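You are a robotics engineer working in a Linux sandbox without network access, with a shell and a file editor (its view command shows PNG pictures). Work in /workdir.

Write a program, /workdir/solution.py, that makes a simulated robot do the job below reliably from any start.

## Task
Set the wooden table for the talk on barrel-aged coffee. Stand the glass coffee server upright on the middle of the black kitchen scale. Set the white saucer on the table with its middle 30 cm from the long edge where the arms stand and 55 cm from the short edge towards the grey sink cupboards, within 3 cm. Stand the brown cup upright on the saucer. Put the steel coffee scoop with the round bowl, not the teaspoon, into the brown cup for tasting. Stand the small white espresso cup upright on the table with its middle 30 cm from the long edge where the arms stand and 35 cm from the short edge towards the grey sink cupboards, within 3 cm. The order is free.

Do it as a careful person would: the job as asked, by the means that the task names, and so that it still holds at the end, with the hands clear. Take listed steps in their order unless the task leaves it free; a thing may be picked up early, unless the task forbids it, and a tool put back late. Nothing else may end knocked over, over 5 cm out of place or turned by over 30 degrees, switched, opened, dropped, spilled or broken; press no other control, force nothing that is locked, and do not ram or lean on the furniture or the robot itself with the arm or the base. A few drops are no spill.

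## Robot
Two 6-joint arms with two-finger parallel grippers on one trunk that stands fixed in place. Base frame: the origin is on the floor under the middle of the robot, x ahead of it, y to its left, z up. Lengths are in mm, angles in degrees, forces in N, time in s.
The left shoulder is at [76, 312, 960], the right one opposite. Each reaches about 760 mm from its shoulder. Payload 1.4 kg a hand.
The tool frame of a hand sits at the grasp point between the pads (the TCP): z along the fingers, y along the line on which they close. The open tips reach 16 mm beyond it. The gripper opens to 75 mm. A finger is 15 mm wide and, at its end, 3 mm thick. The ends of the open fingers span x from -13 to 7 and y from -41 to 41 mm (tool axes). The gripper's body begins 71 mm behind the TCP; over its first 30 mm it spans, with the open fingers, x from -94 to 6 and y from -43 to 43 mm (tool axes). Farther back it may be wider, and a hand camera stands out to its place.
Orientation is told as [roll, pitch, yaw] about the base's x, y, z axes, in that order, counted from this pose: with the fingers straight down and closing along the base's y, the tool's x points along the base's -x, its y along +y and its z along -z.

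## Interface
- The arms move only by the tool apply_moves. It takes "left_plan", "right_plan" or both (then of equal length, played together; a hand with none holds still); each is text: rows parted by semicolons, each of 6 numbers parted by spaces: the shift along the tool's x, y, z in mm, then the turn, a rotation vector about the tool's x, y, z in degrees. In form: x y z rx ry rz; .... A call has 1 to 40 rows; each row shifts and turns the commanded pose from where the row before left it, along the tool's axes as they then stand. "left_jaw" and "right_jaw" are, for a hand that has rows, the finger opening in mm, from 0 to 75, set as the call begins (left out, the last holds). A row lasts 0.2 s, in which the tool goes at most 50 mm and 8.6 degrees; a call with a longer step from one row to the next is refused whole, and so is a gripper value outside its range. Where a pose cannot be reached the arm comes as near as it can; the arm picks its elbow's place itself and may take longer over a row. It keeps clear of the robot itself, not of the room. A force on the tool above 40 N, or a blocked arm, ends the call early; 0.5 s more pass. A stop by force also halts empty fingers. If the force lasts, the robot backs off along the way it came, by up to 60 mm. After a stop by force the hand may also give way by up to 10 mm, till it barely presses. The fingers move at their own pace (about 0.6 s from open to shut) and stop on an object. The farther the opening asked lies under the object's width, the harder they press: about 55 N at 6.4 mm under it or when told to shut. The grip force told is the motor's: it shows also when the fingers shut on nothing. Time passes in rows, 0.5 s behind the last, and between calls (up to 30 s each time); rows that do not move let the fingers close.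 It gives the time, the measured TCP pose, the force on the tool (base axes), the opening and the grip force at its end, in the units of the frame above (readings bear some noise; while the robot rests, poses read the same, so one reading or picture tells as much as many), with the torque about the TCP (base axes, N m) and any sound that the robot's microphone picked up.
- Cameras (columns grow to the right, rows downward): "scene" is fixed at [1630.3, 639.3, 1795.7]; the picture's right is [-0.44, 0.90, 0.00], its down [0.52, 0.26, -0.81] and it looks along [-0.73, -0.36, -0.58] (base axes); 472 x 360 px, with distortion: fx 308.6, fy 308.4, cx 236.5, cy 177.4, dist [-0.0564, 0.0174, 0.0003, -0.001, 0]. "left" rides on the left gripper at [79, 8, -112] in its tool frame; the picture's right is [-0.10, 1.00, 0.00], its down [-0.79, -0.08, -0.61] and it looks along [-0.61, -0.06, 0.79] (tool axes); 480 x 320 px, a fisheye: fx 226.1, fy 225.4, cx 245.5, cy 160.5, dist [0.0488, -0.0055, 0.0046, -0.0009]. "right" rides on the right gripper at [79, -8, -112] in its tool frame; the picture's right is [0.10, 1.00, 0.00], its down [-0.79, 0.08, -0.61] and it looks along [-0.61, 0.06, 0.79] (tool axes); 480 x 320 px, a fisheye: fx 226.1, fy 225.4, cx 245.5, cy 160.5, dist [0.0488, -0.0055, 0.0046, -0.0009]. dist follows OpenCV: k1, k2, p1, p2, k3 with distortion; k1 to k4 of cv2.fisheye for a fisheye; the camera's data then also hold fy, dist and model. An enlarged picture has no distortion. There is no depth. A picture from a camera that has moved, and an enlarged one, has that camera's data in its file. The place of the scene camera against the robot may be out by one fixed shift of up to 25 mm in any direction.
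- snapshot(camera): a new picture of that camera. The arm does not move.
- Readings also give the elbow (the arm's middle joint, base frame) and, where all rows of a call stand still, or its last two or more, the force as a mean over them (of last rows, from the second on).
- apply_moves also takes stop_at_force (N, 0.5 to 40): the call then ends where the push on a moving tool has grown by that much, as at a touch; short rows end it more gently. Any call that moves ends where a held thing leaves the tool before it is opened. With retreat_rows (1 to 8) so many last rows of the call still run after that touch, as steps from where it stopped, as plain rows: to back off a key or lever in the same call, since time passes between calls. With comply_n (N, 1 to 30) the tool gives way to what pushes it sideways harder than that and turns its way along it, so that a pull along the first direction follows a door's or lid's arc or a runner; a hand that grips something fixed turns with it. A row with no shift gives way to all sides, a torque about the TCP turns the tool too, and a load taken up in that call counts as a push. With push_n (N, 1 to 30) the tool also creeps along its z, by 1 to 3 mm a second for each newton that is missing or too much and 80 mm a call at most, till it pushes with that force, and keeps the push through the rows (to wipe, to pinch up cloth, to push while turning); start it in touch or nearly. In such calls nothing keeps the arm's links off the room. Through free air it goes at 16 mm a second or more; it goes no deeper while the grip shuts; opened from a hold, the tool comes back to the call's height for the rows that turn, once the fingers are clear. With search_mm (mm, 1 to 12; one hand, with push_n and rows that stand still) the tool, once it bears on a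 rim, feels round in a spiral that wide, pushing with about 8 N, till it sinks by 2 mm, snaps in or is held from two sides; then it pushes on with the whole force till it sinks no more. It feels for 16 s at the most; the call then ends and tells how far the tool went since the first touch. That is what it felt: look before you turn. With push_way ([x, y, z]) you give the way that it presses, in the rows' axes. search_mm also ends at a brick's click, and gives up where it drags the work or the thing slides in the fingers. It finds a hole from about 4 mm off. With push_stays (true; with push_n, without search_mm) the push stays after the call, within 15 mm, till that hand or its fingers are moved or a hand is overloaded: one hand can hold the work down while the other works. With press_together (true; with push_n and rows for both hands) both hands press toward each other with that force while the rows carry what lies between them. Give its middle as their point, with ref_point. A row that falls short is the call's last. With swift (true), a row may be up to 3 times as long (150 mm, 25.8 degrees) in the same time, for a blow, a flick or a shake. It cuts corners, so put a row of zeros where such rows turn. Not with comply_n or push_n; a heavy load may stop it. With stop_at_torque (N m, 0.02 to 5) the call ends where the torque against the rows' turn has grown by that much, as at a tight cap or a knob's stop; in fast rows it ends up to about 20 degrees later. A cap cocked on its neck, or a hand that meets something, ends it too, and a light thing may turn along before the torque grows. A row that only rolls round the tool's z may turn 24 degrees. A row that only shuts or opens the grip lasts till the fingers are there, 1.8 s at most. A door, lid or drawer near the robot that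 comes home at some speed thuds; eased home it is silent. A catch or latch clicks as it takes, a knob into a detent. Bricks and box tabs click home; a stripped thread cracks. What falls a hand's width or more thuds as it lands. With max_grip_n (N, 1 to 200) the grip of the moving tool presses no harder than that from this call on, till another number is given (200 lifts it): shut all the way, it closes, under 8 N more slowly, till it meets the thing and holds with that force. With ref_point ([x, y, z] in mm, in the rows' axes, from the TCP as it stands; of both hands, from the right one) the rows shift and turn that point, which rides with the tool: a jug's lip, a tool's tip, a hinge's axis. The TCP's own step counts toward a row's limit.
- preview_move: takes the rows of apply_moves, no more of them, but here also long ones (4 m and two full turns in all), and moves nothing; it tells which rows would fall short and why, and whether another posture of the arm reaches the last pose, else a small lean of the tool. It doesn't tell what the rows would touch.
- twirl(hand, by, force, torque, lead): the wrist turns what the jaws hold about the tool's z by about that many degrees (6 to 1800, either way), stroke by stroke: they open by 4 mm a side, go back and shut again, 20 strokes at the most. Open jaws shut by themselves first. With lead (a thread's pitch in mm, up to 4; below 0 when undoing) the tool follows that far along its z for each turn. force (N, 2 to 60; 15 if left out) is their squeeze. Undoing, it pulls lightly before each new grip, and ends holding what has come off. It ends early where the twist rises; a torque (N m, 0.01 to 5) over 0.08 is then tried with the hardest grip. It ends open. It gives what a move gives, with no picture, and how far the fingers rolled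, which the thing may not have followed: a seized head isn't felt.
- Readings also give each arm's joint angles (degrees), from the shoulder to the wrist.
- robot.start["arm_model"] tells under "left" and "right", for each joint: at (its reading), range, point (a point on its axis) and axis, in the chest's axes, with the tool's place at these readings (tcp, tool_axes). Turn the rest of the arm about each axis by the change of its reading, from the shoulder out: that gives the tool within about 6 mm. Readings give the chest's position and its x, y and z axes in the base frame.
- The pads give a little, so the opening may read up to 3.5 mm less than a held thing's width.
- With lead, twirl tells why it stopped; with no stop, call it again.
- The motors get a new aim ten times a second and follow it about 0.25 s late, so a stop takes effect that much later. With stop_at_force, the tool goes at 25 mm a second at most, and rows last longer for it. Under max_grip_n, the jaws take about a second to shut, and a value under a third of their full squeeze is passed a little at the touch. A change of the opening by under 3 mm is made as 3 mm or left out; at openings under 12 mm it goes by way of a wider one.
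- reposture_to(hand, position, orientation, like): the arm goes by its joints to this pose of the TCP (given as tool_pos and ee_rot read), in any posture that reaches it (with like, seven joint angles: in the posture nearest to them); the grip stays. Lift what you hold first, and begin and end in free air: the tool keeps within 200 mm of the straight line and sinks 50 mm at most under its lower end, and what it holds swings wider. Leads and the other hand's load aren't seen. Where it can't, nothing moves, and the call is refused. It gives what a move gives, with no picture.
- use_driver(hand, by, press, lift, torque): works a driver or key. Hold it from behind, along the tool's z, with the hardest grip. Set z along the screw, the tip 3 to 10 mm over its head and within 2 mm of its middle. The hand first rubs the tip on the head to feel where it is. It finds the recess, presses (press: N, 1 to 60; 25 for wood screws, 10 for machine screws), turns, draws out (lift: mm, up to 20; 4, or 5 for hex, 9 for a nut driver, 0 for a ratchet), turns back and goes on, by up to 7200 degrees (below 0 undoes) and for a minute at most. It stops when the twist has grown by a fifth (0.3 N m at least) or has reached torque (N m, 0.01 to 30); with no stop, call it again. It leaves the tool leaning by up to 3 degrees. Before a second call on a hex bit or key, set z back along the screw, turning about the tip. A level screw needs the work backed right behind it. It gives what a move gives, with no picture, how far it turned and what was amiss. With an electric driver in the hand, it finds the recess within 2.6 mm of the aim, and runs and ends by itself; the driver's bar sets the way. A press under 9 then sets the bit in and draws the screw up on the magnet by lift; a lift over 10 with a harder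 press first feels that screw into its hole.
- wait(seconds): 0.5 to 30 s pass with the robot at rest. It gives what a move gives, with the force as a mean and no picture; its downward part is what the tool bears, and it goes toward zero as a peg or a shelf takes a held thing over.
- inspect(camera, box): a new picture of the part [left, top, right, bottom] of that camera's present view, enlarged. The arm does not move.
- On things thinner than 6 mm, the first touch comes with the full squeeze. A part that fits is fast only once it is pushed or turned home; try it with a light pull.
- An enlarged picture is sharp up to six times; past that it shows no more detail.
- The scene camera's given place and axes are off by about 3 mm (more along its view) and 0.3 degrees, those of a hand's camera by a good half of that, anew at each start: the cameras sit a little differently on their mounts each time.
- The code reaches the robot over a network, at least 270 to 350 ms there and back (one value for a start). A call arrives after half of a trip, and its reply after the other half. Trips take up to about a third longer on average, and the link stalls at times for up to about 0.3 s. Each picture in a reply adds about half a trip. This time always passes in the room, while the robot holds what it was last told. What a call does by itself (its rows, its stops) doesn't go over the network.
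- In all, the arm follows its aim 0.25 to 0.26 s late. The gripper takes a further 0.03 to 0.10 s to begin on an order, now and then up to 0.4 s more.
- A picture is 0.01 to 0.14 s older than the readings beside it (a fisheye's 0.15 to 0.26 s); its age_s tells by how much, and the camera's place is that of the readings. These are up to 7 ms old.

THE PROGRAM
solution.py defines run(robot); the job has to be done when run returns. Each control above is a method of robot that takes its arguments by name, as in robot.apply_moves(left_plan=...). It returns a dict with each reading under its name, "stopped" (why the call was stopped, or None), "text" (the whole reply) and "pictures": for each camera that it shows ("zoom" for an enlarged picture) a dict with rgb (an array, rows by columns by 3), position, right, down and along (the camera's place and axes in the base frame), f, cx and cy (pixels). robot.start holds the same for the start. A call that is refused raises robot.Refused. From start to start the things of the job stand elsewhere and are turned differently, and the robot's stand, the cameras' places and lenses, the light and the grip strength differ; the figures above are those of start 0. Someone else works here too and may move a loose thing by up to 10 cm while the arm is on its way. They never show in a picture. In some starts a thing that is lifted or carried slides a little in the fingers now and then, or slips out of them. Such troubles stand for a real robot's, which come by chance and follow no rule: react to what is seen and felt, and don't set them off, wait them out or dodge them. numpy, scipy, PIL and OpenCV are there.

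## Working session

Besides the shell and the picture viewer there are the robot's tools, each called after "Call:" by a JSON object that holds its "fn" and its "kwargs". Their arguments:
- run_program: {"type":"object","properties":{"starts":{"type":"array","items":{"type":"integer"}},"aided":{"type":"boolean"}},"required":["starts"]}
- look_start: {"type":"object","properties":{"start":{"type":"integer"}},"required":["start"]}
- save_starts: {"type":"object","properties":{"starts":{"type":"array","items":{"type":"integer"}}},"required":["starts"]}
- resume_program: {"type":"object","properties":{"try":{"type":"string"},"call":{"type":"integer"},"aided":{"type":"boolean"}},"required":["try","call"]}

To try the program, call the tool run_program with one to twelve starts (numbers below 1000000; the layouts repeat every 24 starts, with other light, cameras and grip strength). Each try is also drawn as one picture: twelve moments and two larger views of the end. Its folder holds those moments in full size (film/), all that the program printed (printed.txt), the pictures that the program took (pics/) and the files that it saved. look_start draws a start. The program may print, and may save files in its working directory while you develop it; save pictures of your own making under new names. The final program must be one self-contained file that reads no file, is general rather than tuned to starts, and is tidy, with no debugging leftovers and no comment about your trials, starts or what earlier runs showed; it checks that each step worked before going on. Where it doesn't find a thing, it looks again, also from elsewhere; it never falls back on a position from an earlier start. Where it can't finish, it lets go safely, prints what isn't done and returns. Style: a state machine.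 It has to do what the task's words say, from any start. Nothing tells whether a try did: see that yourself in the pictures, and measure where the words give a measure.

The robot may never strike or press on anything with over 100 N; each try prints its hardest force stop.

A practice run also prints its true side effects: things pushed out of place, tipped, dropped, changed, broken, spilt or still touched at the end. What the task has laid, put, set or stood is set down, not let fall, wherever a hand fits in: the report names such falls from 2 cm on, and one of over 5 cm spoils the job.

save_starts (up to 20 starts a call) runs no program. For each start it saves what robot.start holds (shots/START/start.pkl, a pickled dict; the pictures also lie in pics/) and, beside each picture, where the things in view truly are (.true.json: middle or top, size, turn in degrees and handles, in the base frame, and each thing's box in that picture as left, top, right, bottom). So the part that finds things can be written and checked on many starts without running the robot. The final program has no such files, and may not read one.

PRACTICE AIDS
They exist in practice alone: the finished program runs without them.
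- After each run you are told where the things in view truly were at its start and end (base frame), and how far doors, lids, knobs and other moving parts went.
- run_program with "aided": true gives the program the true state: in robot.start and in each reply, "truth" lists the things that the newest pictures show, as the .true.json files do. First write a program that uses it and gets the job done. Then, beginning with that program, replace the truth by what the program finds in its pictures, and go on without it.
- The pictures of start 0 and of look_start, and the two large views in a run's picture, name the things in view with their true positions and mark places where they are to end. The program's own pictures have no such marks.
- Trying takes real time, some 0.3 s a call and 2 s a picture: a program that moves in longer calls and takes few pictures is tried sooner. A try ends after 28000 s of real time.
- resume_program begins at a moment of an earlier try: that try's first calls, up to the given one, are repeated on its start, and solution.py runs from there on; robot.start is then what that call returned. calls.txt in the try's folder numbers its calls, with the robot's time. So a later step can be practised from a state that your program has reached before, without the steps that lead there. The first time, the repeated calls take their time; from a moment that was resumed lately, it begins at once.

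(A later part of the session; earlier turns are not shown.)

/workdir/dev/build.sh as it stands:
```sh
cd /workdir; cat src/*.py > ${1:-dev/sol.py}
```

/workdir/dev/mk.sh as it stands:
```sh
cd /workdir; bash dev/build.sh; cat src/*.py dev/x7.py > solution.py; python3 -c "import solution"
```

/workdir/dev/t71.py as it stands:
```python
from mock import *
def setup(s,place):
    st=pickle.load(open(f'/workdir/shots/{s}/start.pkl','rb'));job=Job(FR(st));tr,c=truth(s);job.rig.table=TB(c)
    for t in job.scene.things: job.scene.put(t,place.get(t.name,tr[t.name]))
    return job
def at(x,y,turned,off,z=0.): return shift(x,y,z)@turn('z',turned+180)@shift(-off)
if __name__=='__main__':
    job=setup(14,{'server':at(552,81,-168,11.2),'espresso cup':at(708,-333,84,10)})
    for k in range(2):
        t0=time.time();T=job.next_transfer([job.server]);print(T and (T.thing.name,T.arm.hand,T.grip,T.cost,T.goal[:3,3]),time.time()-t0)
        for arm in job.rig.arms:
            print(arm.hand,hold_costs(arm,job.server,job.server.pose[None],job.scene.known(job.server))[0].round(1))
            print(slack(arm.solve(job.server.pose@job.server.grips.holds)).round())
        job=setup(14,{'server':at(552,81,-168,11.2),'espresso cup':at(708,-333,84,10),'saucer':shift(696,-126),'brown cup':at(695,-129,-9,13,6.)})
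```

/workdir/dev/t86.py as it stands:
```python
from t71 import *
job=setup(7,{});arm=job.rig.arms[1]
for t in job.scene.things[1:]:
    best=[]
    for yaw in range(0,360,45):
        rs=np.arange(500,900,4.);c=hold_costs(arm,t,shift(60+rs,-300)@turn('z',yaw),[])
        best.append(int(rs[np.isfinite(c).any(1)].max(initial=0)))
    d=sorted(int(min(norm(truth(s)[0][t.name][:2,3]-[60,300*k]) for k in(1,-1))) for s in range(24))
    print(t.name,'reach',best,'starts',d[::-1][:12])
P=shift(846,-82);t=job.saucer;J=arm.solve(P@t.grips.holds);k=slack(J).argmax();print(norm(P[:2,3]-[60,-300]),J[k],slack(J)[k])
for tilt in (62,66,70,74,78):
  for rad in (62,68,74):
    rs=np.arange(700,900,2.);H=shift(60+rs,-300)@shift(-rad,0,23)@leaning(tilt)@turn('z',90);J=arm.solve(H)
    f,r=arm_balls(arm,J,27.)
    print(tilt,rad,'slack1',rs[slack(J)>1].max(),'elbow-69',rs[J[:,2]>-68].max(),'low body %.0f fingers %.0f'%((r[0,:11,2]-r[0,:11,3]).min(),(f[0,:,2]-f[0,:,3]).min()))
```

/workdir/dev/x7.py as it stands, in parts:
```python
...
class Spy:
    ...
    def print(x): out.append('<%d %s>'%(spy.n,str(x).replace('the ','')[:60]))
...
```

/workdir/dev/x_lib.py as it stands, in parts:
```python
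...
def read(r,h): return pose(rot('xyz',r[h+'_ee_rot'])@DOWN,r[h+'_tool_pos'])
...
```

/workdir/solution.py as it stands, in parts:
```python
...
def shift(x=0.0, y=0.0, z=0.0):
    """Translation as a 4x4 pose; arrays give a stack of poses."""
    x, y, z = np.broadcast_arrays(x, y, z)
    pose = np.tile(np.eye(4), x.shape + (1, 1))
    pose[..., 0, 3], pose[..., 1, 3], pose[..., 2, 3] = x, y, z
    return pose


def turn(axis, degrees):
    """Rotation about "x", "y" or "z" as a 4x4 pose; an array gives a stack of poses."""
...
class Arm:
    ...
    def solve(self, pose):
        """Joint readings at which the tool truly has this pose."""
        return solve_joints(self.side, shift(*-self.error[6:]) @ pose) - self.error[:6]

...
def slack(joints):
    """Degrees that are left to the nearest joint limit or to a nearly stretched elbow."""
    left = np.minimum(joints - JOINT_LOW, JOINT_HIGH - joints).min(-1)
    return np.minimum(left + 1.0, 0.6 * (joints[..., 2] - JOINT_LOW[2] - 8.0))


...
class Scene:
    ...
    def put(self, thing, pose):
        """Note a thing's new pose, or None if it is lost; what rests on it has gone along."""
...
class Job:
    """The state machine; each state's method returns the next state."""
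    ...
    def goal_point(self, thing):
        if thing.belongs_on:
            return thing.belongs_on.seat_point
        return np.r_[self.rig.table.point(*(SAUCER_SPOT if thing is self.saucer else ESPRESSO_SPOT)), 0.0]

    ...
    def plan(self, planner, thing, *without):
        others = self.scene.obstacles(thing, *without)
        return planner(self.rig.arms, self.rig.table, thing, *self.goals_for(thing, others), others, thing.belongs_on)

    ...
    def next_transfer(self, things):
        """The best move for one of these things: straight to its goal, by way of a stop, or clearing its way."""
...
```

```bash
cd /workdir/dev; cat > t90.py <<'E'
from t71 import *
job=setup(14,{})
for t in (job.espresso,job.server): job.scene.put(t,shift(*job.goal_point(t)))
job.scene.put(job.server,shift(*job.goal_point(job.server))@turn('z',90))
for extra in (0,100):
    job.saucer.grips.costs[1::2]+=extra
    T=job.next_transfer([job.saucer]);print(job.saucer.place,T.thing.name,T.arm.hand,T.grip,T.cost,T.goal[:3,3].round(),slack(T.arm.solve(T.start@T.hold)))
job=setup(7,{})
for t in (job.espresso,job.server): job.scene.put(t,shift(*job.goal_point(t)))
for xy in ((846,-82),(860,-90),(865,-90)):
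    job.scene.put(job.saucer,shift(*xy));T=job.next_transfer([job.saucer]);print(xy,T and (T.thing.name,T.arm.hand,T.grip,round(T.cost,1),T.goal[:3,3].round()))
E
python3 t90.py; cat > x10.py <<'E'

_init = Job.__init__
def _init2(self, robot):
    _init(self, robot)
    self.saucer.grips.costs[0::2] += 6.0
Job.__init__ = _init2
_open = Job.open_tasks
def _open2(self):
    todo = _open(self)
    return todo if self.saucer in todo else []
Job.open_tasks = _open2
_choose0 = Job.choose
def _choose2(self):
    r = _choose0(self)
    if self.transfer: print('T', self.transfer.thing.name, self.transfer.arm.hand, self.transfer.grip, round(self.transfer.cost, 1))
    return r
Job.choose = _choose2
_next = Job.next_transfer
def _next2(self, things):
    return (self.saucer in things and self.plan(best_transfer, self.saucer)) or _next(self, things)
Job.next_transfer = _next2
E
cd /workdir; bash dev/mk.sh; cat dev/x10.py >> solution.py; python3 -c "import solution"; tail -40 dev/x7.py; python3 dev/t86.py 2>/dev/null | head -30
```

```text
[783. -17.] saucer left 131 5.364863349140428 [ 700. -125.    0.] 20.45272367413866
[783. -17.] saucer left 131 105.36486334914042 [ 700. -125.    0.] 20.45272367413866
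(846, -82) ('saucer', 'right', np.int64(13), np.float64(4.2), array([ 700., -225.,    0.]))
(860, -90) ('saucer', 'right', np.int64(13), np.float64(4.6), array([ 700., -225.,    0.]))
(865, -90) ('saucer', 'right', np.int64(13), np.float64(5.1), array([ 700., -225.,    0.]))


import pickle, time
LOG=[]
from builtins import print
class Spy:
    def __init__(s,r): s.r=r;s.start=r.start;s.Refused=r.Refused;s.n=0;s.truth={};s.note(r.start);s.state=''
    def note(s,rep):
        for t in rep.get('truth') or []: s.truth[t['name']]=t
    def __getattr__(s,name):
        def call(**k):
            rep=getattr(s.r,name)(**k);s.n+=1;s.note(rep);j=s.job;T=j.transfer
            e=dict(kind='pic' if name in('snapshot','inspect') else 'move',call=name,n=s.n,state=s.state,thing=T and T.thing.name,truth=dict(s.truth),clock=rep.get('clock'),
                arms={a.hand:dict(joints=a.joints,aim=a.aim,bias=a.bias,error=a.error,gap=a.gap,mount=a.mount,tool=a.pose()) for a in j.rig.arms},hand=T and T.arm.hand,holding=T and T.gap is not None,plan=T and dict(hold=T.hold,goal=T.goal,grip=T.grip),
                poses={t.name:t.pose for t in j.scene.things},rests={t.name:t.rests_on and t.rests_on.name for t in j.scene.things},table=j.rig.table and (j.rig.table.corner,j.rig.table.camera),cpu=time.process_time())
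            if e['kind']=='pic':
                cam=list(rep['pictures'])[0];e['cam']=cam;e['shot']={k:v for k,v in rep['pictures'][cam].items() if k!='rgb'};e['tag']=s.state+' '+(e['thing'] or '')
            else: e['text']=rep['text'];e['stopped']=rep['stopped']
            LOG.append(e);return rep
        return call
def run(robot):
    global print
    spy=Spy(robot);job=spy.job=Job(spy);out=[];say=print
    def print(x): out.append('<%d %s>'%(spy.n,str(x).replace('the ','')[:60]))
    def wrapped(name):
        f=getattr(job,name)
        def g():
            spy.state=name;r=f();T=job.transfer
            if name=='choose' and T: out.append('%s%s/%s%d'%(T.thing.name[:3],'' if (T.goal[2,3]>3 if T.thing.belongs_on else norm(T.goal[:3,3]-job.goal_point(T.thing))<1) else '*',T.arm.hand[0],T.grip))
            if name=='look_around': out.append('LOOK%s'%[len(a.sightings) for a in job.rig.arms])
            return r
        return g
    for st in State:
        if st is not State.DONE: setattr(job,st.value,wrapped(st.value))
    t0=time.process_time()
    try: job.run()
    finally:
        LOG.append(dict(LOG[-1],kind='end',state='end',poses={t.name:t.pose for t in job.scene.things}))
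        pickle.dump(LOG,open('log.pkl','wb'));say(' '.join(out)[:700],'cpu %.0f'%(time.process_time()-t0));print=say
saucer reach [832, 832, 832, 832, 832, 832, 832, 832] starts [778, 776, 732, 724, 719, 709, 699, 694, 687, 666, 664, 661]
brown cup reach [676, 676, 676, 676, 676, 676, 676, 676] starts [525, 496, 493, 492, 478, 455, 454, 454, 444, 437, 430, 409]
server reach [516, 584, 716, 756, 740, 756, 716, 584] starts [507, 501, 497, 482, 480, 479, 478, 464, 462, 448, 443, 439]
espresso cup reach [684, 684, 684, 684, 684, 684, 684, 684] starts [589, 556, 528, 521, 516, 513, 503, 499, 498, 497, 492, 463]
scoop reach [548, 580, 560, 704, 748, 704, 560, 580] starts [496, 476, 463, 460, 446, 442, 421, 419, 419, 418, 407, 400]
815.6715025057575 [ 14.4  68.1 -41.   -8.9  -6.5  92.1] 12.579662520033878
62 62 slack1 798.0 elbow-69 800.0 low body 21 fingers 1
62 68 slack1 804.0 elbow-69 806.0 low body 21 fingers 1
62 74 slack1 810.0 elbow-69 812.0 low body 21 fingers 1
66 62 slack1 806.0 elbow-69 810.0 low body 14 fingers 1
66 68 slack1 812.0 elbow-69 816.0 low body 14 fingers 1
66 74 slack1 818.0 elbow-69 822.0 low body 14 fingers 1
70 62 slack1 814.0 elbow-69 818.0 low body 8 fingers 2
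70 68 slack1 820.0 elbow-69 824.0 low body 8 fingers 2
70 74 slack1 826.0 elbow-69 830.0 low body 8 fingers 2
74 62 slack1 820.0 elbow-69 824.0 low body 2 fingers 2
74 68 slack1 826.0 elbow-69 830.0 low body 2 fingers 2
74 74 slack1 832.0 elbow-69 836.0 low body 2 fingers 2
78 62 slack1 826.0 elbow-69 830.0 low body -5 fingers -2
78 68 slack1 832.0 elbow-69 836.0 low body -5 fingers -2
78 74 slack1 838.0 elbow-69 842.0 low body -5 fingers -2
```

Call:
{"fn": "run_program", "kwargs": {"starts": [14,7,38,31,2,20], "aided": true}}

```text
start 14: the program crashed; ended at 74 s after 43 calls; force stops 0; side effects: none; picture: runs/044_start14/film.png
truly, at the start (base frame, mm): coffee server middle [493.0, 76.0, 960.0], turned -147.0 degrees; kitchen scale pan top [738.0, 259.0, 918.0], turned -90.0 degrees; saucer middle [783.0, -17.0, 910.0], turned 96.0 degrees; tasting table top [900.0, -75.0, 900.0], turned -90.0 degrees; coffee cup middle [531.0, -97.0, 929.0], turned 10.0 degrees; espresso cup middle [516.0, -232.0, 922.0], turned 86.0 degrees; coffee scoop middle [455.0, 288.0, 912.0], turned -101.0 degrees; server lid middle [484.0, 70.0, 1017.0], turned -147.0 degrees; kitchen scale middle [720.0, 259.0, 909.0], turned -90.0 degrees
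truly, at the end (base frame, mm): coffee server middle [493.0, 76.0, 960.0], turned -147.0 degrees; kitchen scale pan top [738.0, 259.0, 918.0], turned -90.0 degrees; saucer middle [783.0, -17.0, 910.0], turned 96.0 degrees; tasting table top [900.0, -75.0, 900.0], turned -90.0 degrees; coffee cup middle [531.0, -97.0, 929.0], turned 10.0 degrees; espresso cup middle [516.0, -232.0, 922.0], turned 86.0 degrees; coffee scoop middle [455.0, 288.0, 912.0], turned -101.0 degrees
truly, parts that move: kitchen scale tare button slides from 0 (shut) to 2 (open) mm: -0 at the start, -0 to -0 on the way, -0 at the end
LOOK[4, 4] cpu 48
Traceback (most recent call last):
  File "solution.py", line 1965, in run
    try: job.run()
         ~~~~~~~^^
  File "solution.py", line 1592, in run
    state = getattr(self, state.value)()
  File "solution.py", line 1957, in g
    spy.state=name;r=f();T=job.transfer
                     ~^^
  File "solution.py", line 1983, in _choose2
    if self.transfer: print('T', self.transfer.thing.name, self.transfer.arm.hand, self.transfer.grip, round(self.transfer.cost, 1))
                      ~~~~~^^^^^^^^^^^^^^^^^^^^^^^^^^^^^^^^^^^^^^^^^^^^^^^^^^^^^^^^^^^^^^^^^^^^^^^^^^^^^^^^^^^^^^^^^^^^^^^^^^^^^^^^^
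TypeError: print() takes 1 positional argument but 5 were given

start 7: the program crashed; ended at 75 s after 41 calls; force stops 0; side effects: none; picture: runs/044_start7/film.png
truly, at the start (base frame, mm): coffee server middle [525.0, -143.0, 960.0], turned 1.0 degrees; kitchen scale pan top [738.0, 89.0, 918.0], turned -90.0 degrees; saucer middle [827.0, -166.0, 910.0], turned -78.0 degrees; tasting table top [900.0, -175.0, 900.0], turned -90.0 degrees; coffee cup middle [526.0, -296.0, 929.0], turned -5.0 degrees; espresso cup middle [538.0, -520.0, 922.0], turned -104.0 degrees; coffee scoop middle [443.0, 81.0, 912.0], turned 58.0 degrees; server lid middle [536.0, -143.0, 1017.0], turned 1.0 degrees; kitchen scale tare button middle [634.0, 34.0, 919.0], slid to -0.0 (shut 0.0, open 2.0)
truly, at the end (base frame, mm): coffee server middle [525.0, -143.0, 960.0], turned 1.0 degrees; kitchen scale pan top [738.0, 89.0, 918.0], turned -90.0 degrees; saucer middle [827.0, -166.0, 910.0], turned -78.0 degrees; tasting table top [900.0, -175.0, 900.0], turned -90.0 degrees; coffee cup middle [526.0, -296.0, 929.0], turned -5.0 degrees; espresso cup middle [538.0, -520.0, 922.0], turned -104.0 degrees; coffee scoop middle [443.0, 81.0, 912.0], turned 58.0 degrees
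truly, parts that move: kitchen scale tare button slides from 0 (shut) to 2 (open) mm: -0 at the start, -0 to -0 on the way, -0 at the end
LOOK[4, 4] cpu 42
Traceback (most recent call last):
  File "solution.py", line 1965, in run
    try: job.run()
         ~~~~~~~^^
  File "solution.py", line 1592, in run
    state = getattr(self, state.value)()
  File "solution.py", line 1957, in g
    spy.state=name;r=f();T=job.transfer
                     ~^^
  File "solution.py", line 1983, in _choose2
    if self.transfer: print('T', self.transfer.thing.name, self.transfer.arm.hand, self.transfer.grip, round(self.transfer.cost, 1))
                      ~~~~~^^^^^^^^^^^^^^^^^^^^^^^^^^^^^^^^^^^^^^^^^^^^^^^^^^^^^^^^^^^^^^^^^^^^^^^^^^^^^^^^^^^^^^^^^^^^^^^^^^^^^^^^^
TypeError: print() takes 1 positional argument but 5 were given

start 38: the program crashed; ended at 73 s after 39 calls; force stops 0; side effects: none; picture: runs/044_start38/film.png
truly, at the start (base frame, mm): coffee server middle [493.0, 76.0, 960.0], turned -147.0 degrees; kitchen scale pan top [738.0, 259.0, 918.0], turned -90.0 degrees; saucer middle [783.0, -17.0, 910.0], turned 96.0 degrees; tasting table top [900.0, -75.0, 900.0], turned -90.0 degrees; coffee cup middle [531.0, -97.0, 929.0], turned 10.0 degrees; espresso cup middle [516.0, -232.0, 922.0], turned 86.0 degrees; coffee scoop middle [455.0, 288.0, 912.0], turned -101.0 degrees; server lid middle [484.0, 70.0, 1017.0], turned -147.0 degrees; kitchen scale middle [720.0, 259.0, 909.0], turned -90.0 degrees
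truly, at the end (base frame, mm): coffee server middle [493.0, 76.0, 960.0], turned -147.0 degrees; kitchen scale pan top [738.0, 259.0, 918.0], turned -90.0 degrees; saucer middle [783.0, -17.0, 910.0], turned 96.0 degrees; tasting table top [900.0, -75.0, 900.0], turned -90.0 degrees; coffee cup middle [531.0, -97.0, 929.0], turned 10.0 degrees; espresso cup middle [516.0, -232.0, 922.0], turned 86.0 degrees; coffee scoop middle [455.0, 288.0, 912.0], turned -101.0 degrees
truly, parts that move: kitchen scale tare button slides from 0 (shut) to 2 (open) mm: -0 at the start, -0 to -0 on the way, -0 at the end
LOOK[4, 4] cpu 39
Traceback (most recent call last):
  File "solution.py", line 1965, in run
    try: job.run()
         ~~~~~~~^^
  File "solution.py", line 1592, in run
    state = getattr(self, state.value)()
  File "solution.py", line 1957, in g
    spy.state=name;r=f();T=job.transfer
                     ~^^
  File "solution.py", line 1983, in _choose2
    if self.transfer: print('T', self.transfer.thing.name, self.transfer.arm.hand, self.transfer.grip, round(self.transfer.cost, 1))
                      ~~~~~^^^^^^^^^^^^^^^^^^^^^^^^^^^^^^^^^^^^^^^^^^^^^^^^^^^^^^^^^^^^^^^^^^^^^^^^^^^^^^^^^^^^^^^^^^^^^^^^^^^^^^^^^
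TypeError: print() takes 1 positional argument but 5 were given

start 31: the program crashed; ended at 80 s after 46 calls; force stops 0; side effects: none; picture: runs/044_start31/film.png
truly, at the start (base frame, mm): coffee server middle [525.0, -143.0, 960.0], turned 1.0 degrees; kitchen scale pan top [738.0, 89.0, 918.0], turned -90.0 degrees; saucer middle [827.0, -166.0, 910.0], turned -78.0 degrees; tasting table top [900.0, -175.0, 900.0], turned -90.0 degrees; coffee cup middle [526.0, -296.0, 929.0], turned -5.0 degrees; espresso cup middle [538.0, -520.0, 922.0], turned -104.0 degrees; coffee scoop middle [443.0, 81.0, 912.0], turned 58.0 degrees; server lid middle [536.0, -143.0, 1017.0], turned 1.0 degrees; kitchen scale tare button middle [634.0, 34.0, 919.0], slid to -0.0 (shut 0.0, open 2.0)
truly, at the end (base frame, mm): coffee server middle [525.0, -143.0, 960.0], turned 1.0 degrees; kitchen scale pan top [738.0, 89.0, 918.0], turned -90.0 degrees; saucer middle [827.0, -166.0, 910.0], turned -78.0 degrees; tasting table top [900.0, -175.0, 900.0], turned -90.0 degrees; coffee cup middle [526.0, -296.0, 929.0], turned -5.0 degrees; espresso cup middle [538.0, -520.0, 922.0], turned -104.0 degrees; coffee scoop middle [443.0, 81.0, 912.0], turned 58.0 degrees
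truly, parts that move: kitchen scale tare button slides from 0 (shut) to 2 (open) mm: -0 at the start, -0 to -0 on the way, -0 at the end
LOOK[3, 4] cpu 43
Traceback (most recent call last):
  File "solution.py", line 1965, in run
    try: job.run()
         ~~~~~~~^^
  File "solution.py", line 1592, in run
    state = getattr(self, state.value)()
  File "solution.py", line 1957, in g
    spy.state=name;r=f();T=job.transfer
                     ~^^
  File "solution.py", line 1983, in _choose2
    if self.transfer: print('T', self.transfer.thing.name, self.transfer.arm.hand, self.transfer.grip, round(self.transfer.cost, 1))
                      ~~~~~^^^^^^^^^^^^^^^^^^^^^^^^^^^^^^^^^^^^^^^^^^^^^^^^^^^^^^^^^^^^^^^^^^^^^^^^^^^^^^^^^^^^^^^^^^^^^^^^^^^^^^^^^
TypeError: print() takes 1 positional argument but 5 were given

start 2: the program crashed; ended at 73 s after 38 calls; force stops 0; side effects: none; picture: runs/044_start2/film.png
truly, at the start (base frame, mm): coffee server middle [387.0, 324.0, 960.0], turned -2.0 degrees; kitchen scale pan top [638.0, 484.0, 918.0], turned -90.0 degrees; saucer middle [680.0, 216.0, 910.0], turned -156.0 degrees; tasting table top [800.0, 225.0, 900.0], turned -90.0 degrees; coffee cup middle [368.0, 149.0, 929.0], turned 64.0 degrees; espresso cup middle [509.0, -73.0, 922.0], turned -95.0 degrees; coffee scoop middle [423.0, 648.0, 912.0], turned 124.0 degrees; server lid middle [398.0, 324.0, 1017.0], turned -2.0 degrees; kitchen scale tare button middle [534.0, 429.0, 919.0], slid to -0.0 (shut 0.0, open 2.0)
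truly, at the end (base frame, mm): coffee server middle [387.0, 324.0, 960.0], turned -2.0 degrees; kitchen scale pan top [638.0, 484.0, 918.0], turned -90.0 degrees; saucer middle [680.0, 216.0, 910.0], turned -156.0 degrees; tasting table top [800.0, 225.0, 900.0], turned -90.0 degrees; coffee cup middle [368.0, 149.0, 929.0], turned 64.0 degrees; espresso cup middle [509.0, -73.0, 922.0], turned -95.0 degrees; coffee scoop middle [423.0, 648.0, 912.0], turned 124.0 degrees; server lid middle [398.0, 324.0, 1017.0], turned -2.0 degrees
truly, parts that move: kitchen scale tare button slides from 0 (shut) to 2 (open) mm: -0 at the start, -0 to -0 on the way, -0 at the end
LOOK[4, 4] cpu 33
Traceback (most recent call last):
  File "solution.py", line 1965, in run
    try: job.run()
         ~~~~~~~^^
  File "solution.py", line 1592, in run
    state = getattr(self, state.value)()
  File "solution.py", line 1957, in g
    spy.state=name;r=f();T=job.transfer
                     ~^^
  File "solution.py", line 1983, in _choose2
    if self.transfer: print('T', self.transfer.thing.name, self.transfer.arm.hand, self.transfer.grip, round(self.transfer.cost, 1))
                      ~~~~~^^^^^^^^^^^^^^^^^^^^^^^^^^^^^^^^^^^^^^^^^^^^^^^^^^^^^^^^^^^^^^^^^^^^^^^^^^^^^^^^^^^^^^^^^^^^^^^^^^^^^^^^^
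TypeError: print() takes 1 positional argument but 5 were given

start 20: the program crashed; ended at 77 s after 49 calls; force stops 0; side effects: none; picture: runs/044_start20/film.png
truly, at the start (base frame, mm): coffee server middle [500.0, 254.0, 960.0], turned -90.0 degrees; kitchen scale pan top [688.0, 423.0, 918.0], turned -90.0 degrees; saucer middle [665.0, 181.0, 910.0], turned 92.0 degrees; tasting table top [850.0, 75.0, 900.0], turned -90.0 degrees; coffee cup middle [482.0, 20.0, 929.0], turned 137.0 degrees; espresso cup middle [425.0, -219.0, 922.0], turned -160.0 degrees; coffee scoop middle [463.0, 453.0, 912.0], turned -52.0 degrees; server lid middle [500.0, 243.0, 1017.0], turned -90.0 degrees; kitchen scale middle [670.0, 423.0, 909.0], turned -90.0 degrees
truly, at the end (base frame, mm): coffee server middle [500.0, 254.0, 960.0], turned -90.0 degrees; kitchen scale pan top [688.0, 423.0, 918.0], turned -90.0 degrees; saucer middle [665.0, 181.0, 910.0], turned 92.0 degrees; tasting table top [850.0, 75.0, 900.0], turned -90.0 degrees; coffee cup middle [482.0, 20.0, 929.0], turned 137.0 degrees; espresso cup middle [425.0, -219.0, 922.0], turned -160.0 degrees; coffee scoop middle [463.0, 453.0, 912.0], turned -52.0 degrees
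truly, parts that move: kitchen scale tare button slides from 0 (shut) to 2 (open) mm: -0 at the start, -0 to -0 on the way, -0 at the end
LOOK[4, 4] cpu 49
Traceback (most recent call last):
  File "solution.py", line 1965, in run
    try: job.run()
         ~~~~~~~^^
  File "solution.py", line 1592, in run
    state = getattr(self, state.value)()
  File "solution.py", line 1957, in g
    spy.state=name;r=f();T=job.transfer
                     ~^^
  File "solution.py", line 1983, in _choose2
    if self.transfer: print('T', self.transfer.thing.name, self.transfer.arm.hand, self.transfer.grip, round(self.transfer.cost, 1))
                      ~~~~~^^^^^^^^^^^^^^^^^^^^^^^^^^^^^^^^^^^^^^^^^^^^^^^^^^^^^^^^^^^^^^^^^^^^^^^^^^^^^^^^^^^^^^^^^^^^^^^^^^^^^^^^^
TypeError: print() takes 1 positional argument but 5 were given
```

```bash
cd /workdir; python3 - <<'E'
s=open('dev/x10.py').read()
a=s.index('_choose0 =');b=s.index('_next =')
open('dev/x10.py','w').write(s[:a]+s[b:])
E
bash dev/mk.sh; cat dev/x10.py >> solution.py; python3 -c "import solution"; cat dev/x10.py
```

```text
_init = Job.__init__
def _init2(self, robot):
    _init(self, robot)
    self.saucer.grips.costs[0::2] += 6.0
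Job.__init__ = _init2
_open = Job.open_tasks
def _open2(self):
    todo = _open(self)
    return todo if self.saucer in todo else []
Job.open_tasks = _open2
_next = Job.next_transfer
def _next2(self, things):
    return (self.saucer in things and self.plan(best_transfer, self.saucer)) or _next(self, things)
Job.next_transfer = _next2
```

Call:
{"fn": "run_program", "kwargs": {"starts": [14,7,38,31,2], "aided": true}}

```text
start 14: the program ran to its end; ended at 439 s after 263 calls; force stops 0; side effects: none; picture: runs/045_start14/film.png
truly, at the start (base frame, mm): coffee server middle [493.0, 76.0, 960.0], turned -147.0 degrees; kitchen scale pan top [738.0, 259.0, 918.0], turned -90.0 degrees; saucer middle [783.0, -17.0, 910.0], turned 96.0 degrees; tasting table top [900.0, -75.0, 900.0], turned -90.0 degrees; coffee cup middle [531.0, -97.0, 929.0], turned 10.0 degrees; espresso cup middle [516.0, -232.0, 922.0], turned 86.0 degrees; coffee scoop middle [455.0, 288.0, 912.0], turned -101.0 degrees; server lid middle [484.0, 70.0, 1017.0], turned -147.0 degrees; kitchen scale middle [720.0, 259.0, 909.0], turned -90.0 degrees
truly, at the end (base frame, mm): coffee server middle [730.0, 269.0, 978.0], turned -54.0 degrees; saucer middle [701.0, -120.0, 910.0], turned 51.0 degrees; tasting table top [900.0, -75.0, 900.0], turned -90.0 degrees; coffee cup middle [531.0, -97.0, 929.0], turned 10.0 degrees; espresso cup middle [701.0, -333.0, 922.0], turned 76.0 degrees; coffee scoop middle [455.0, 288.0, 912.0], turned -101.0 degrees
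truly, parts that move: kitchen scale tare button slides from 0 (shut) to 2 (open) mm: -0 at the start, -0 to -0 on the way, -0 at the end
LOOK[4, 4] esp/r137 ser/l9 <108 server has slipped in fingers> LOOK[8, 8] ser/l9 sau/l179 cpu 88

start 7: the program ran to its end; ended at 333 s after 216 calls; force stops 0; side effects: none; picture: runs/045_start7/film.png
truly, at the start (base frame, mm): coffee server middle [525.0, -143.0, 960.0], turned 1.0 degrees; kitchen scale pan top [738.0, 89.0, 918.0], turned -90.0 degrees; saucer middle [827.0, -166.0, 910.0], turned -78.0 degrees; tasting table top [900.0, -175.0, 900.0], turned -90.0 degrees; coffee cup middle [526.0, -296.0, 929.0], turned -5.0 degrees; espresso cup middle [538.0, -520.0, 922.0], turned -104.0 degrees; coffee scoop middle [443.0, 81.0, 912.0], turned 58.0 degrees; server lid middle [536.0, -143.0, 1017.0], turned 1.0 degrees; kitchen scale tare button middle [634.0, 34.0, 919.0], slid to -0.0 (shut 0.0, open 2.0)
truly, at the end (base frame, mm): coffee server middle [735.0, 84.0, 978.0], turned 22.0 degrees; kitchen scale pan top [738.0, 89.0, 918.0], turned -90.0 degrees; saucer middle [704.0, -230.0, 910.0], turned -130.0 degrees; tasting table top [900.0, -175.0, 900.0], turned -90.0 degrees; coffee cup middle [526.0, -296.0, 929.0], turned -5.0 degrees; espresso cup middle [714.0, -423.0, 922.0], turned -119.0 degrees; coffee scoop middle [443.0, 81.0, 912.0], turned 58.0 degrees
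truly, parts that move: kitchen scale tare button slides from 0 (shut) to 2 (open) mm: -0 at the start, -0 to -0 on the way, -0 at the end
LOOK[3, 4] esp/r107 ser/l15 <104 left arm sags far under its load> sau/r9 cpu 59

start 38: the program ran to its end; ended at 306 s after 189 calls; force stops 0; side effects: none; picture: runs/045_start38/film.png
truly, at the start (base frame, mm): coffee server middle [493.0, 76.0, 960.0], turned -147.0 degrees; kitchen scale pan top [738.0, 259.0, 918.0], turned -90.0 degrees; saucer middle [783.0, -17.0, 910.0], turned 96.0 degrees; tasting table top [900.0, -75.0, 900.0], turned -90.0 degrees; coffee cup middle [531.0, -97.0, 929.0], turned 10.0 degrees; espresso cup middle [516.0, -232.0, 922.0], turned 86.0 degrees; coffee scoop middle [455.0, 288.0, 912.0], turned -101.0 degrees; server lid middle [484.0, 70.0, 1017.0], turned -147.0 degrees; kitchen scale middle [720.0, 259.0, 909.0], turned -90.0 degrees
truly, at the end (base frame, mm): coffee server middle [729.0, 272.0, 978.0], turned -51.0 degrees; saucer middle [699.0, -131.0, 910.0], turned 51.0 degrees; tasting table top [900.0, -75.0, 900.0], turned -90.0 degrees; coffee cup middle [531.0, -97.0, 929.0], turned 10.0 degrees; espresso cup middle [703.0, -338.0, 922.0], turned 94.0 degrees; coffee scoop middle [455.0, 288.0, 912.0], turned -101.0 degrees
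truly, parts that move: kitchen scale tare button slides from 0 (shut) to 2 (open) mm: -0 at the start, -0 to -0 on the way, -0 at the end
LOOK[4, 4] esp/r137 ser/l9 sau/l179 cpu 48

start 31: the program ran to its end; ended at 426 s after 254 calls; force stops 0; side effects: none; picture: runs/045_start31/film.png
truly, at the start (base frame, mm): coffee server middle [525.0, -143.0, 960.0], turned 1.0 degrees; kitchen scale pan top [738.0, 89.0, 918.0], turned -90.0 degrees; saucer middle [827.0, -166.0, 910.0], turned -78.0 degrees; tasting table top [900.0, -175.0, 900.0], turned -90.0 degrees; coffee cup middle [526.0, -296.0, 929.0], turned -5.0 degrees; espresso cup middle [538.0, -520.0, 922.0], turned -104.0 degrees; coffee scoop middle [443.0, 81.0, 912.0], turned 58.0 degrees; server lid middle [536.0, -143.0, 1017.0], turned 1.0 degrees; kitchen scale tare button middle [634.0, 34.0, 919.0], slid to -0.0 (shut 0.0, open 2.0)
truly, at the end (base frame, mm): coffee server middle [736.0, 78.0, 978.0], turned 16.0 degrees; kitchen scale pan top [738.0, 89.0, 918.0], turned -90.0 degrees; saucer middle [699.0, -230.0, 910.0], turned -107.0 degrees; tasting table top [900.0, -175.0, 900.0], turned -90.0 degrees; coffee cup middle [526.0, -296.0, 929.0], turned -5.0 degrees; espresso cup middle [709.0, -419.0, 922.0], turned -105.0 degrees; coffee scoop middle [443.0, 81.0, 912.0], turned 58.0 degrees
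truly, parts that move: kitchen scale tare button slides from 0 (shut) to 2 (open) mm: -0 at the start, -0 to -0 on the way, -0 at the end
LOOK[3, 4] esp/r107 <58 espresso cup is not before hand> LOOK[7, 8] esp/r107 ser/l15 <170 left arm sags far under its load> sau/r189 cpu 73

start 2: the program ran to its end; ended at 154 s after 76 calls; force stops 0; side effects: none; picture: runs/045_start2/film.png
truly, at the start (base frame, mm): coffee server middle [387.0, 324.0, 960.0], turned -2.0 degrees; kitchen scale pan top [638.0, 484.0, 918.0], turned -90.0 degrees; saucer middle [680.0, 216.0, 910.0], turned -156.0 degrees; tasting table top [800.0, 225.0, 900.0], turned -90.0 degrees; coffee cup middle [368.0, 149.0, 929.0], turned 64.0 degrees; espresso cup middle [509.0, -73.0, 922.0], turned -95.0 degrees; coffee scoop middle [423.0, 648.0, 912.0], turned 124.0 degrees; server lid middle [398.0, 324.0, 1017.0], turned -2.0 degrees; kitchen scale tare button middle [534.0, 429.0, 919.0], slid to -0.0 (shut 0.0, open 2.0)
truly, at the end (base frame, mm): coffee server middle [387.0, 324.0, 960.0], turned -2.0 degrees; kitchen scale pan top [638.0, 484.0, 918.0], turned -90.0 degrees; saucer middle [603.0, 172.0, 910.0], turned -133.0 degrees; tasting table top [800.0, 225.0, 900.0], turned -90.0 degrees; coffee cup middle [368.0, 149.0, 929.0], turned 64.0 degrees; espresso cup middle [509.0, -73.0, 922.0], turned -95.0 degrees; coffee scoop middle [423.0, 648.0, 912.0], turned 124.0 degrees; server lid middle [398.0, 324.0, 1017.0], turned -2.0 degrees
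truly, parts that move: kitchen scale tare button slides from 0 (shut) to 2 (open) mm: -0 at the start, -0 to -0 on the way, -0 at the end
LOOK[4, 4] sau/r31 cpu 37
```

```bash
cd /workdir; cat src/*.py > solution.py; cp solution.py dev/clean_v5.py; cp -r src src_old9; awk 'length>120' solution.py; grep -n -i "pickle\|truth\|open(" solution.py; python3 -c "import solution"; python3 -m pyflakes solution.py 2>/dev/null; cat dev/chk.py
```

```text
import numpy as np,sys
def chk(rows):
    for s,c,pan,ser,sau,cup,esp,sco in rows:
        ax=lambda p,o:np.array(p[:2])+o*np.array([np.cos(np.radians(p[3])),np.sin(np.radians(p[3]))])
        k=np.array(c)-[500,600];n=np.linalg.norm
        print(s,'server-pan %.0f z%d | saucer %.0f | cup-saucer %.0f z%d | espresso axis %.0f middle %.0f z%d | scoop z%d, %.0f from cup axis'%(
          n(ax(ser,11.2)-pan),ser[2],n(np.array(sau[:2])-k-[300,550]),n(ax(cup,13)-sau[:2]),cup[2],n(ax(esp,10)-k-[300,350]),n(np.array(esp[:2])-k-[300,350]),esp[2],sco[2],n(np.array(sco[:2])-ax(cup,13))))
if __name__=='__main__':
  chk([
(92,(850,75),(688,423),(690,434,978,-89),(654,24),(671,17,935,138),(667,-170,922,-159),(634,8,960)),
(93,(850,75),(661,370),(671,353,978,99),(650,21),(658,27,935,-125),(662,-170,922,-138),(622,7,959)),
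(94,(850,75),(688,398),(677,384,978,49),(643,22),(653,8,935,142),(645,-171,922,-39),(612,4,960)),
(95,(800,-125),(638,111),(626,104,978,40),(602,-178),(617,-181,935,166),(613,-383,922,155),(584,-154,960)),
(96,(800,325),(638,556),(644,539,978,114),(605,270),(611,279,935,-111),(601,61,922,57),(578,281,959)),
(97,(850,-125),(630,170),(639,183,978,-113),(651,-175),(649,-164,935,-100),(649,-366,922,-53),(616,-185,959)),
(98,(800,225),(638,484),(630,490,978,-37),(599,174),(593,164,935,58),(603,-12,922,-96),(575,194,959)),
(99,(850,75),(688,305),(690,291,978,96),(649,20),(666,15,935,177),(642,-174,922,-26),(628,-2,959)),
(100,(850,-25),(644,270),(628,263,978,41),(653,-79),(668,-86,935,151),(643,-272,922,-22),(625,-80,959)),
(101,(850,75),(688,430),(683,441,978,-56),(655,24),(647,22,935,11),(658,-186,922,88),(633,6,959)),
(102,(850,75),(688,288),(694,301,978,-104),(646,25),(642,26,935,-5),(650,-184,922,62),(628,11,959)),
(103,(900,-175),(738,89),(734,80,978,51),(702,-230),(697,-231,935,-2),(709,-416,922,-106),(687,-210,959))])
```

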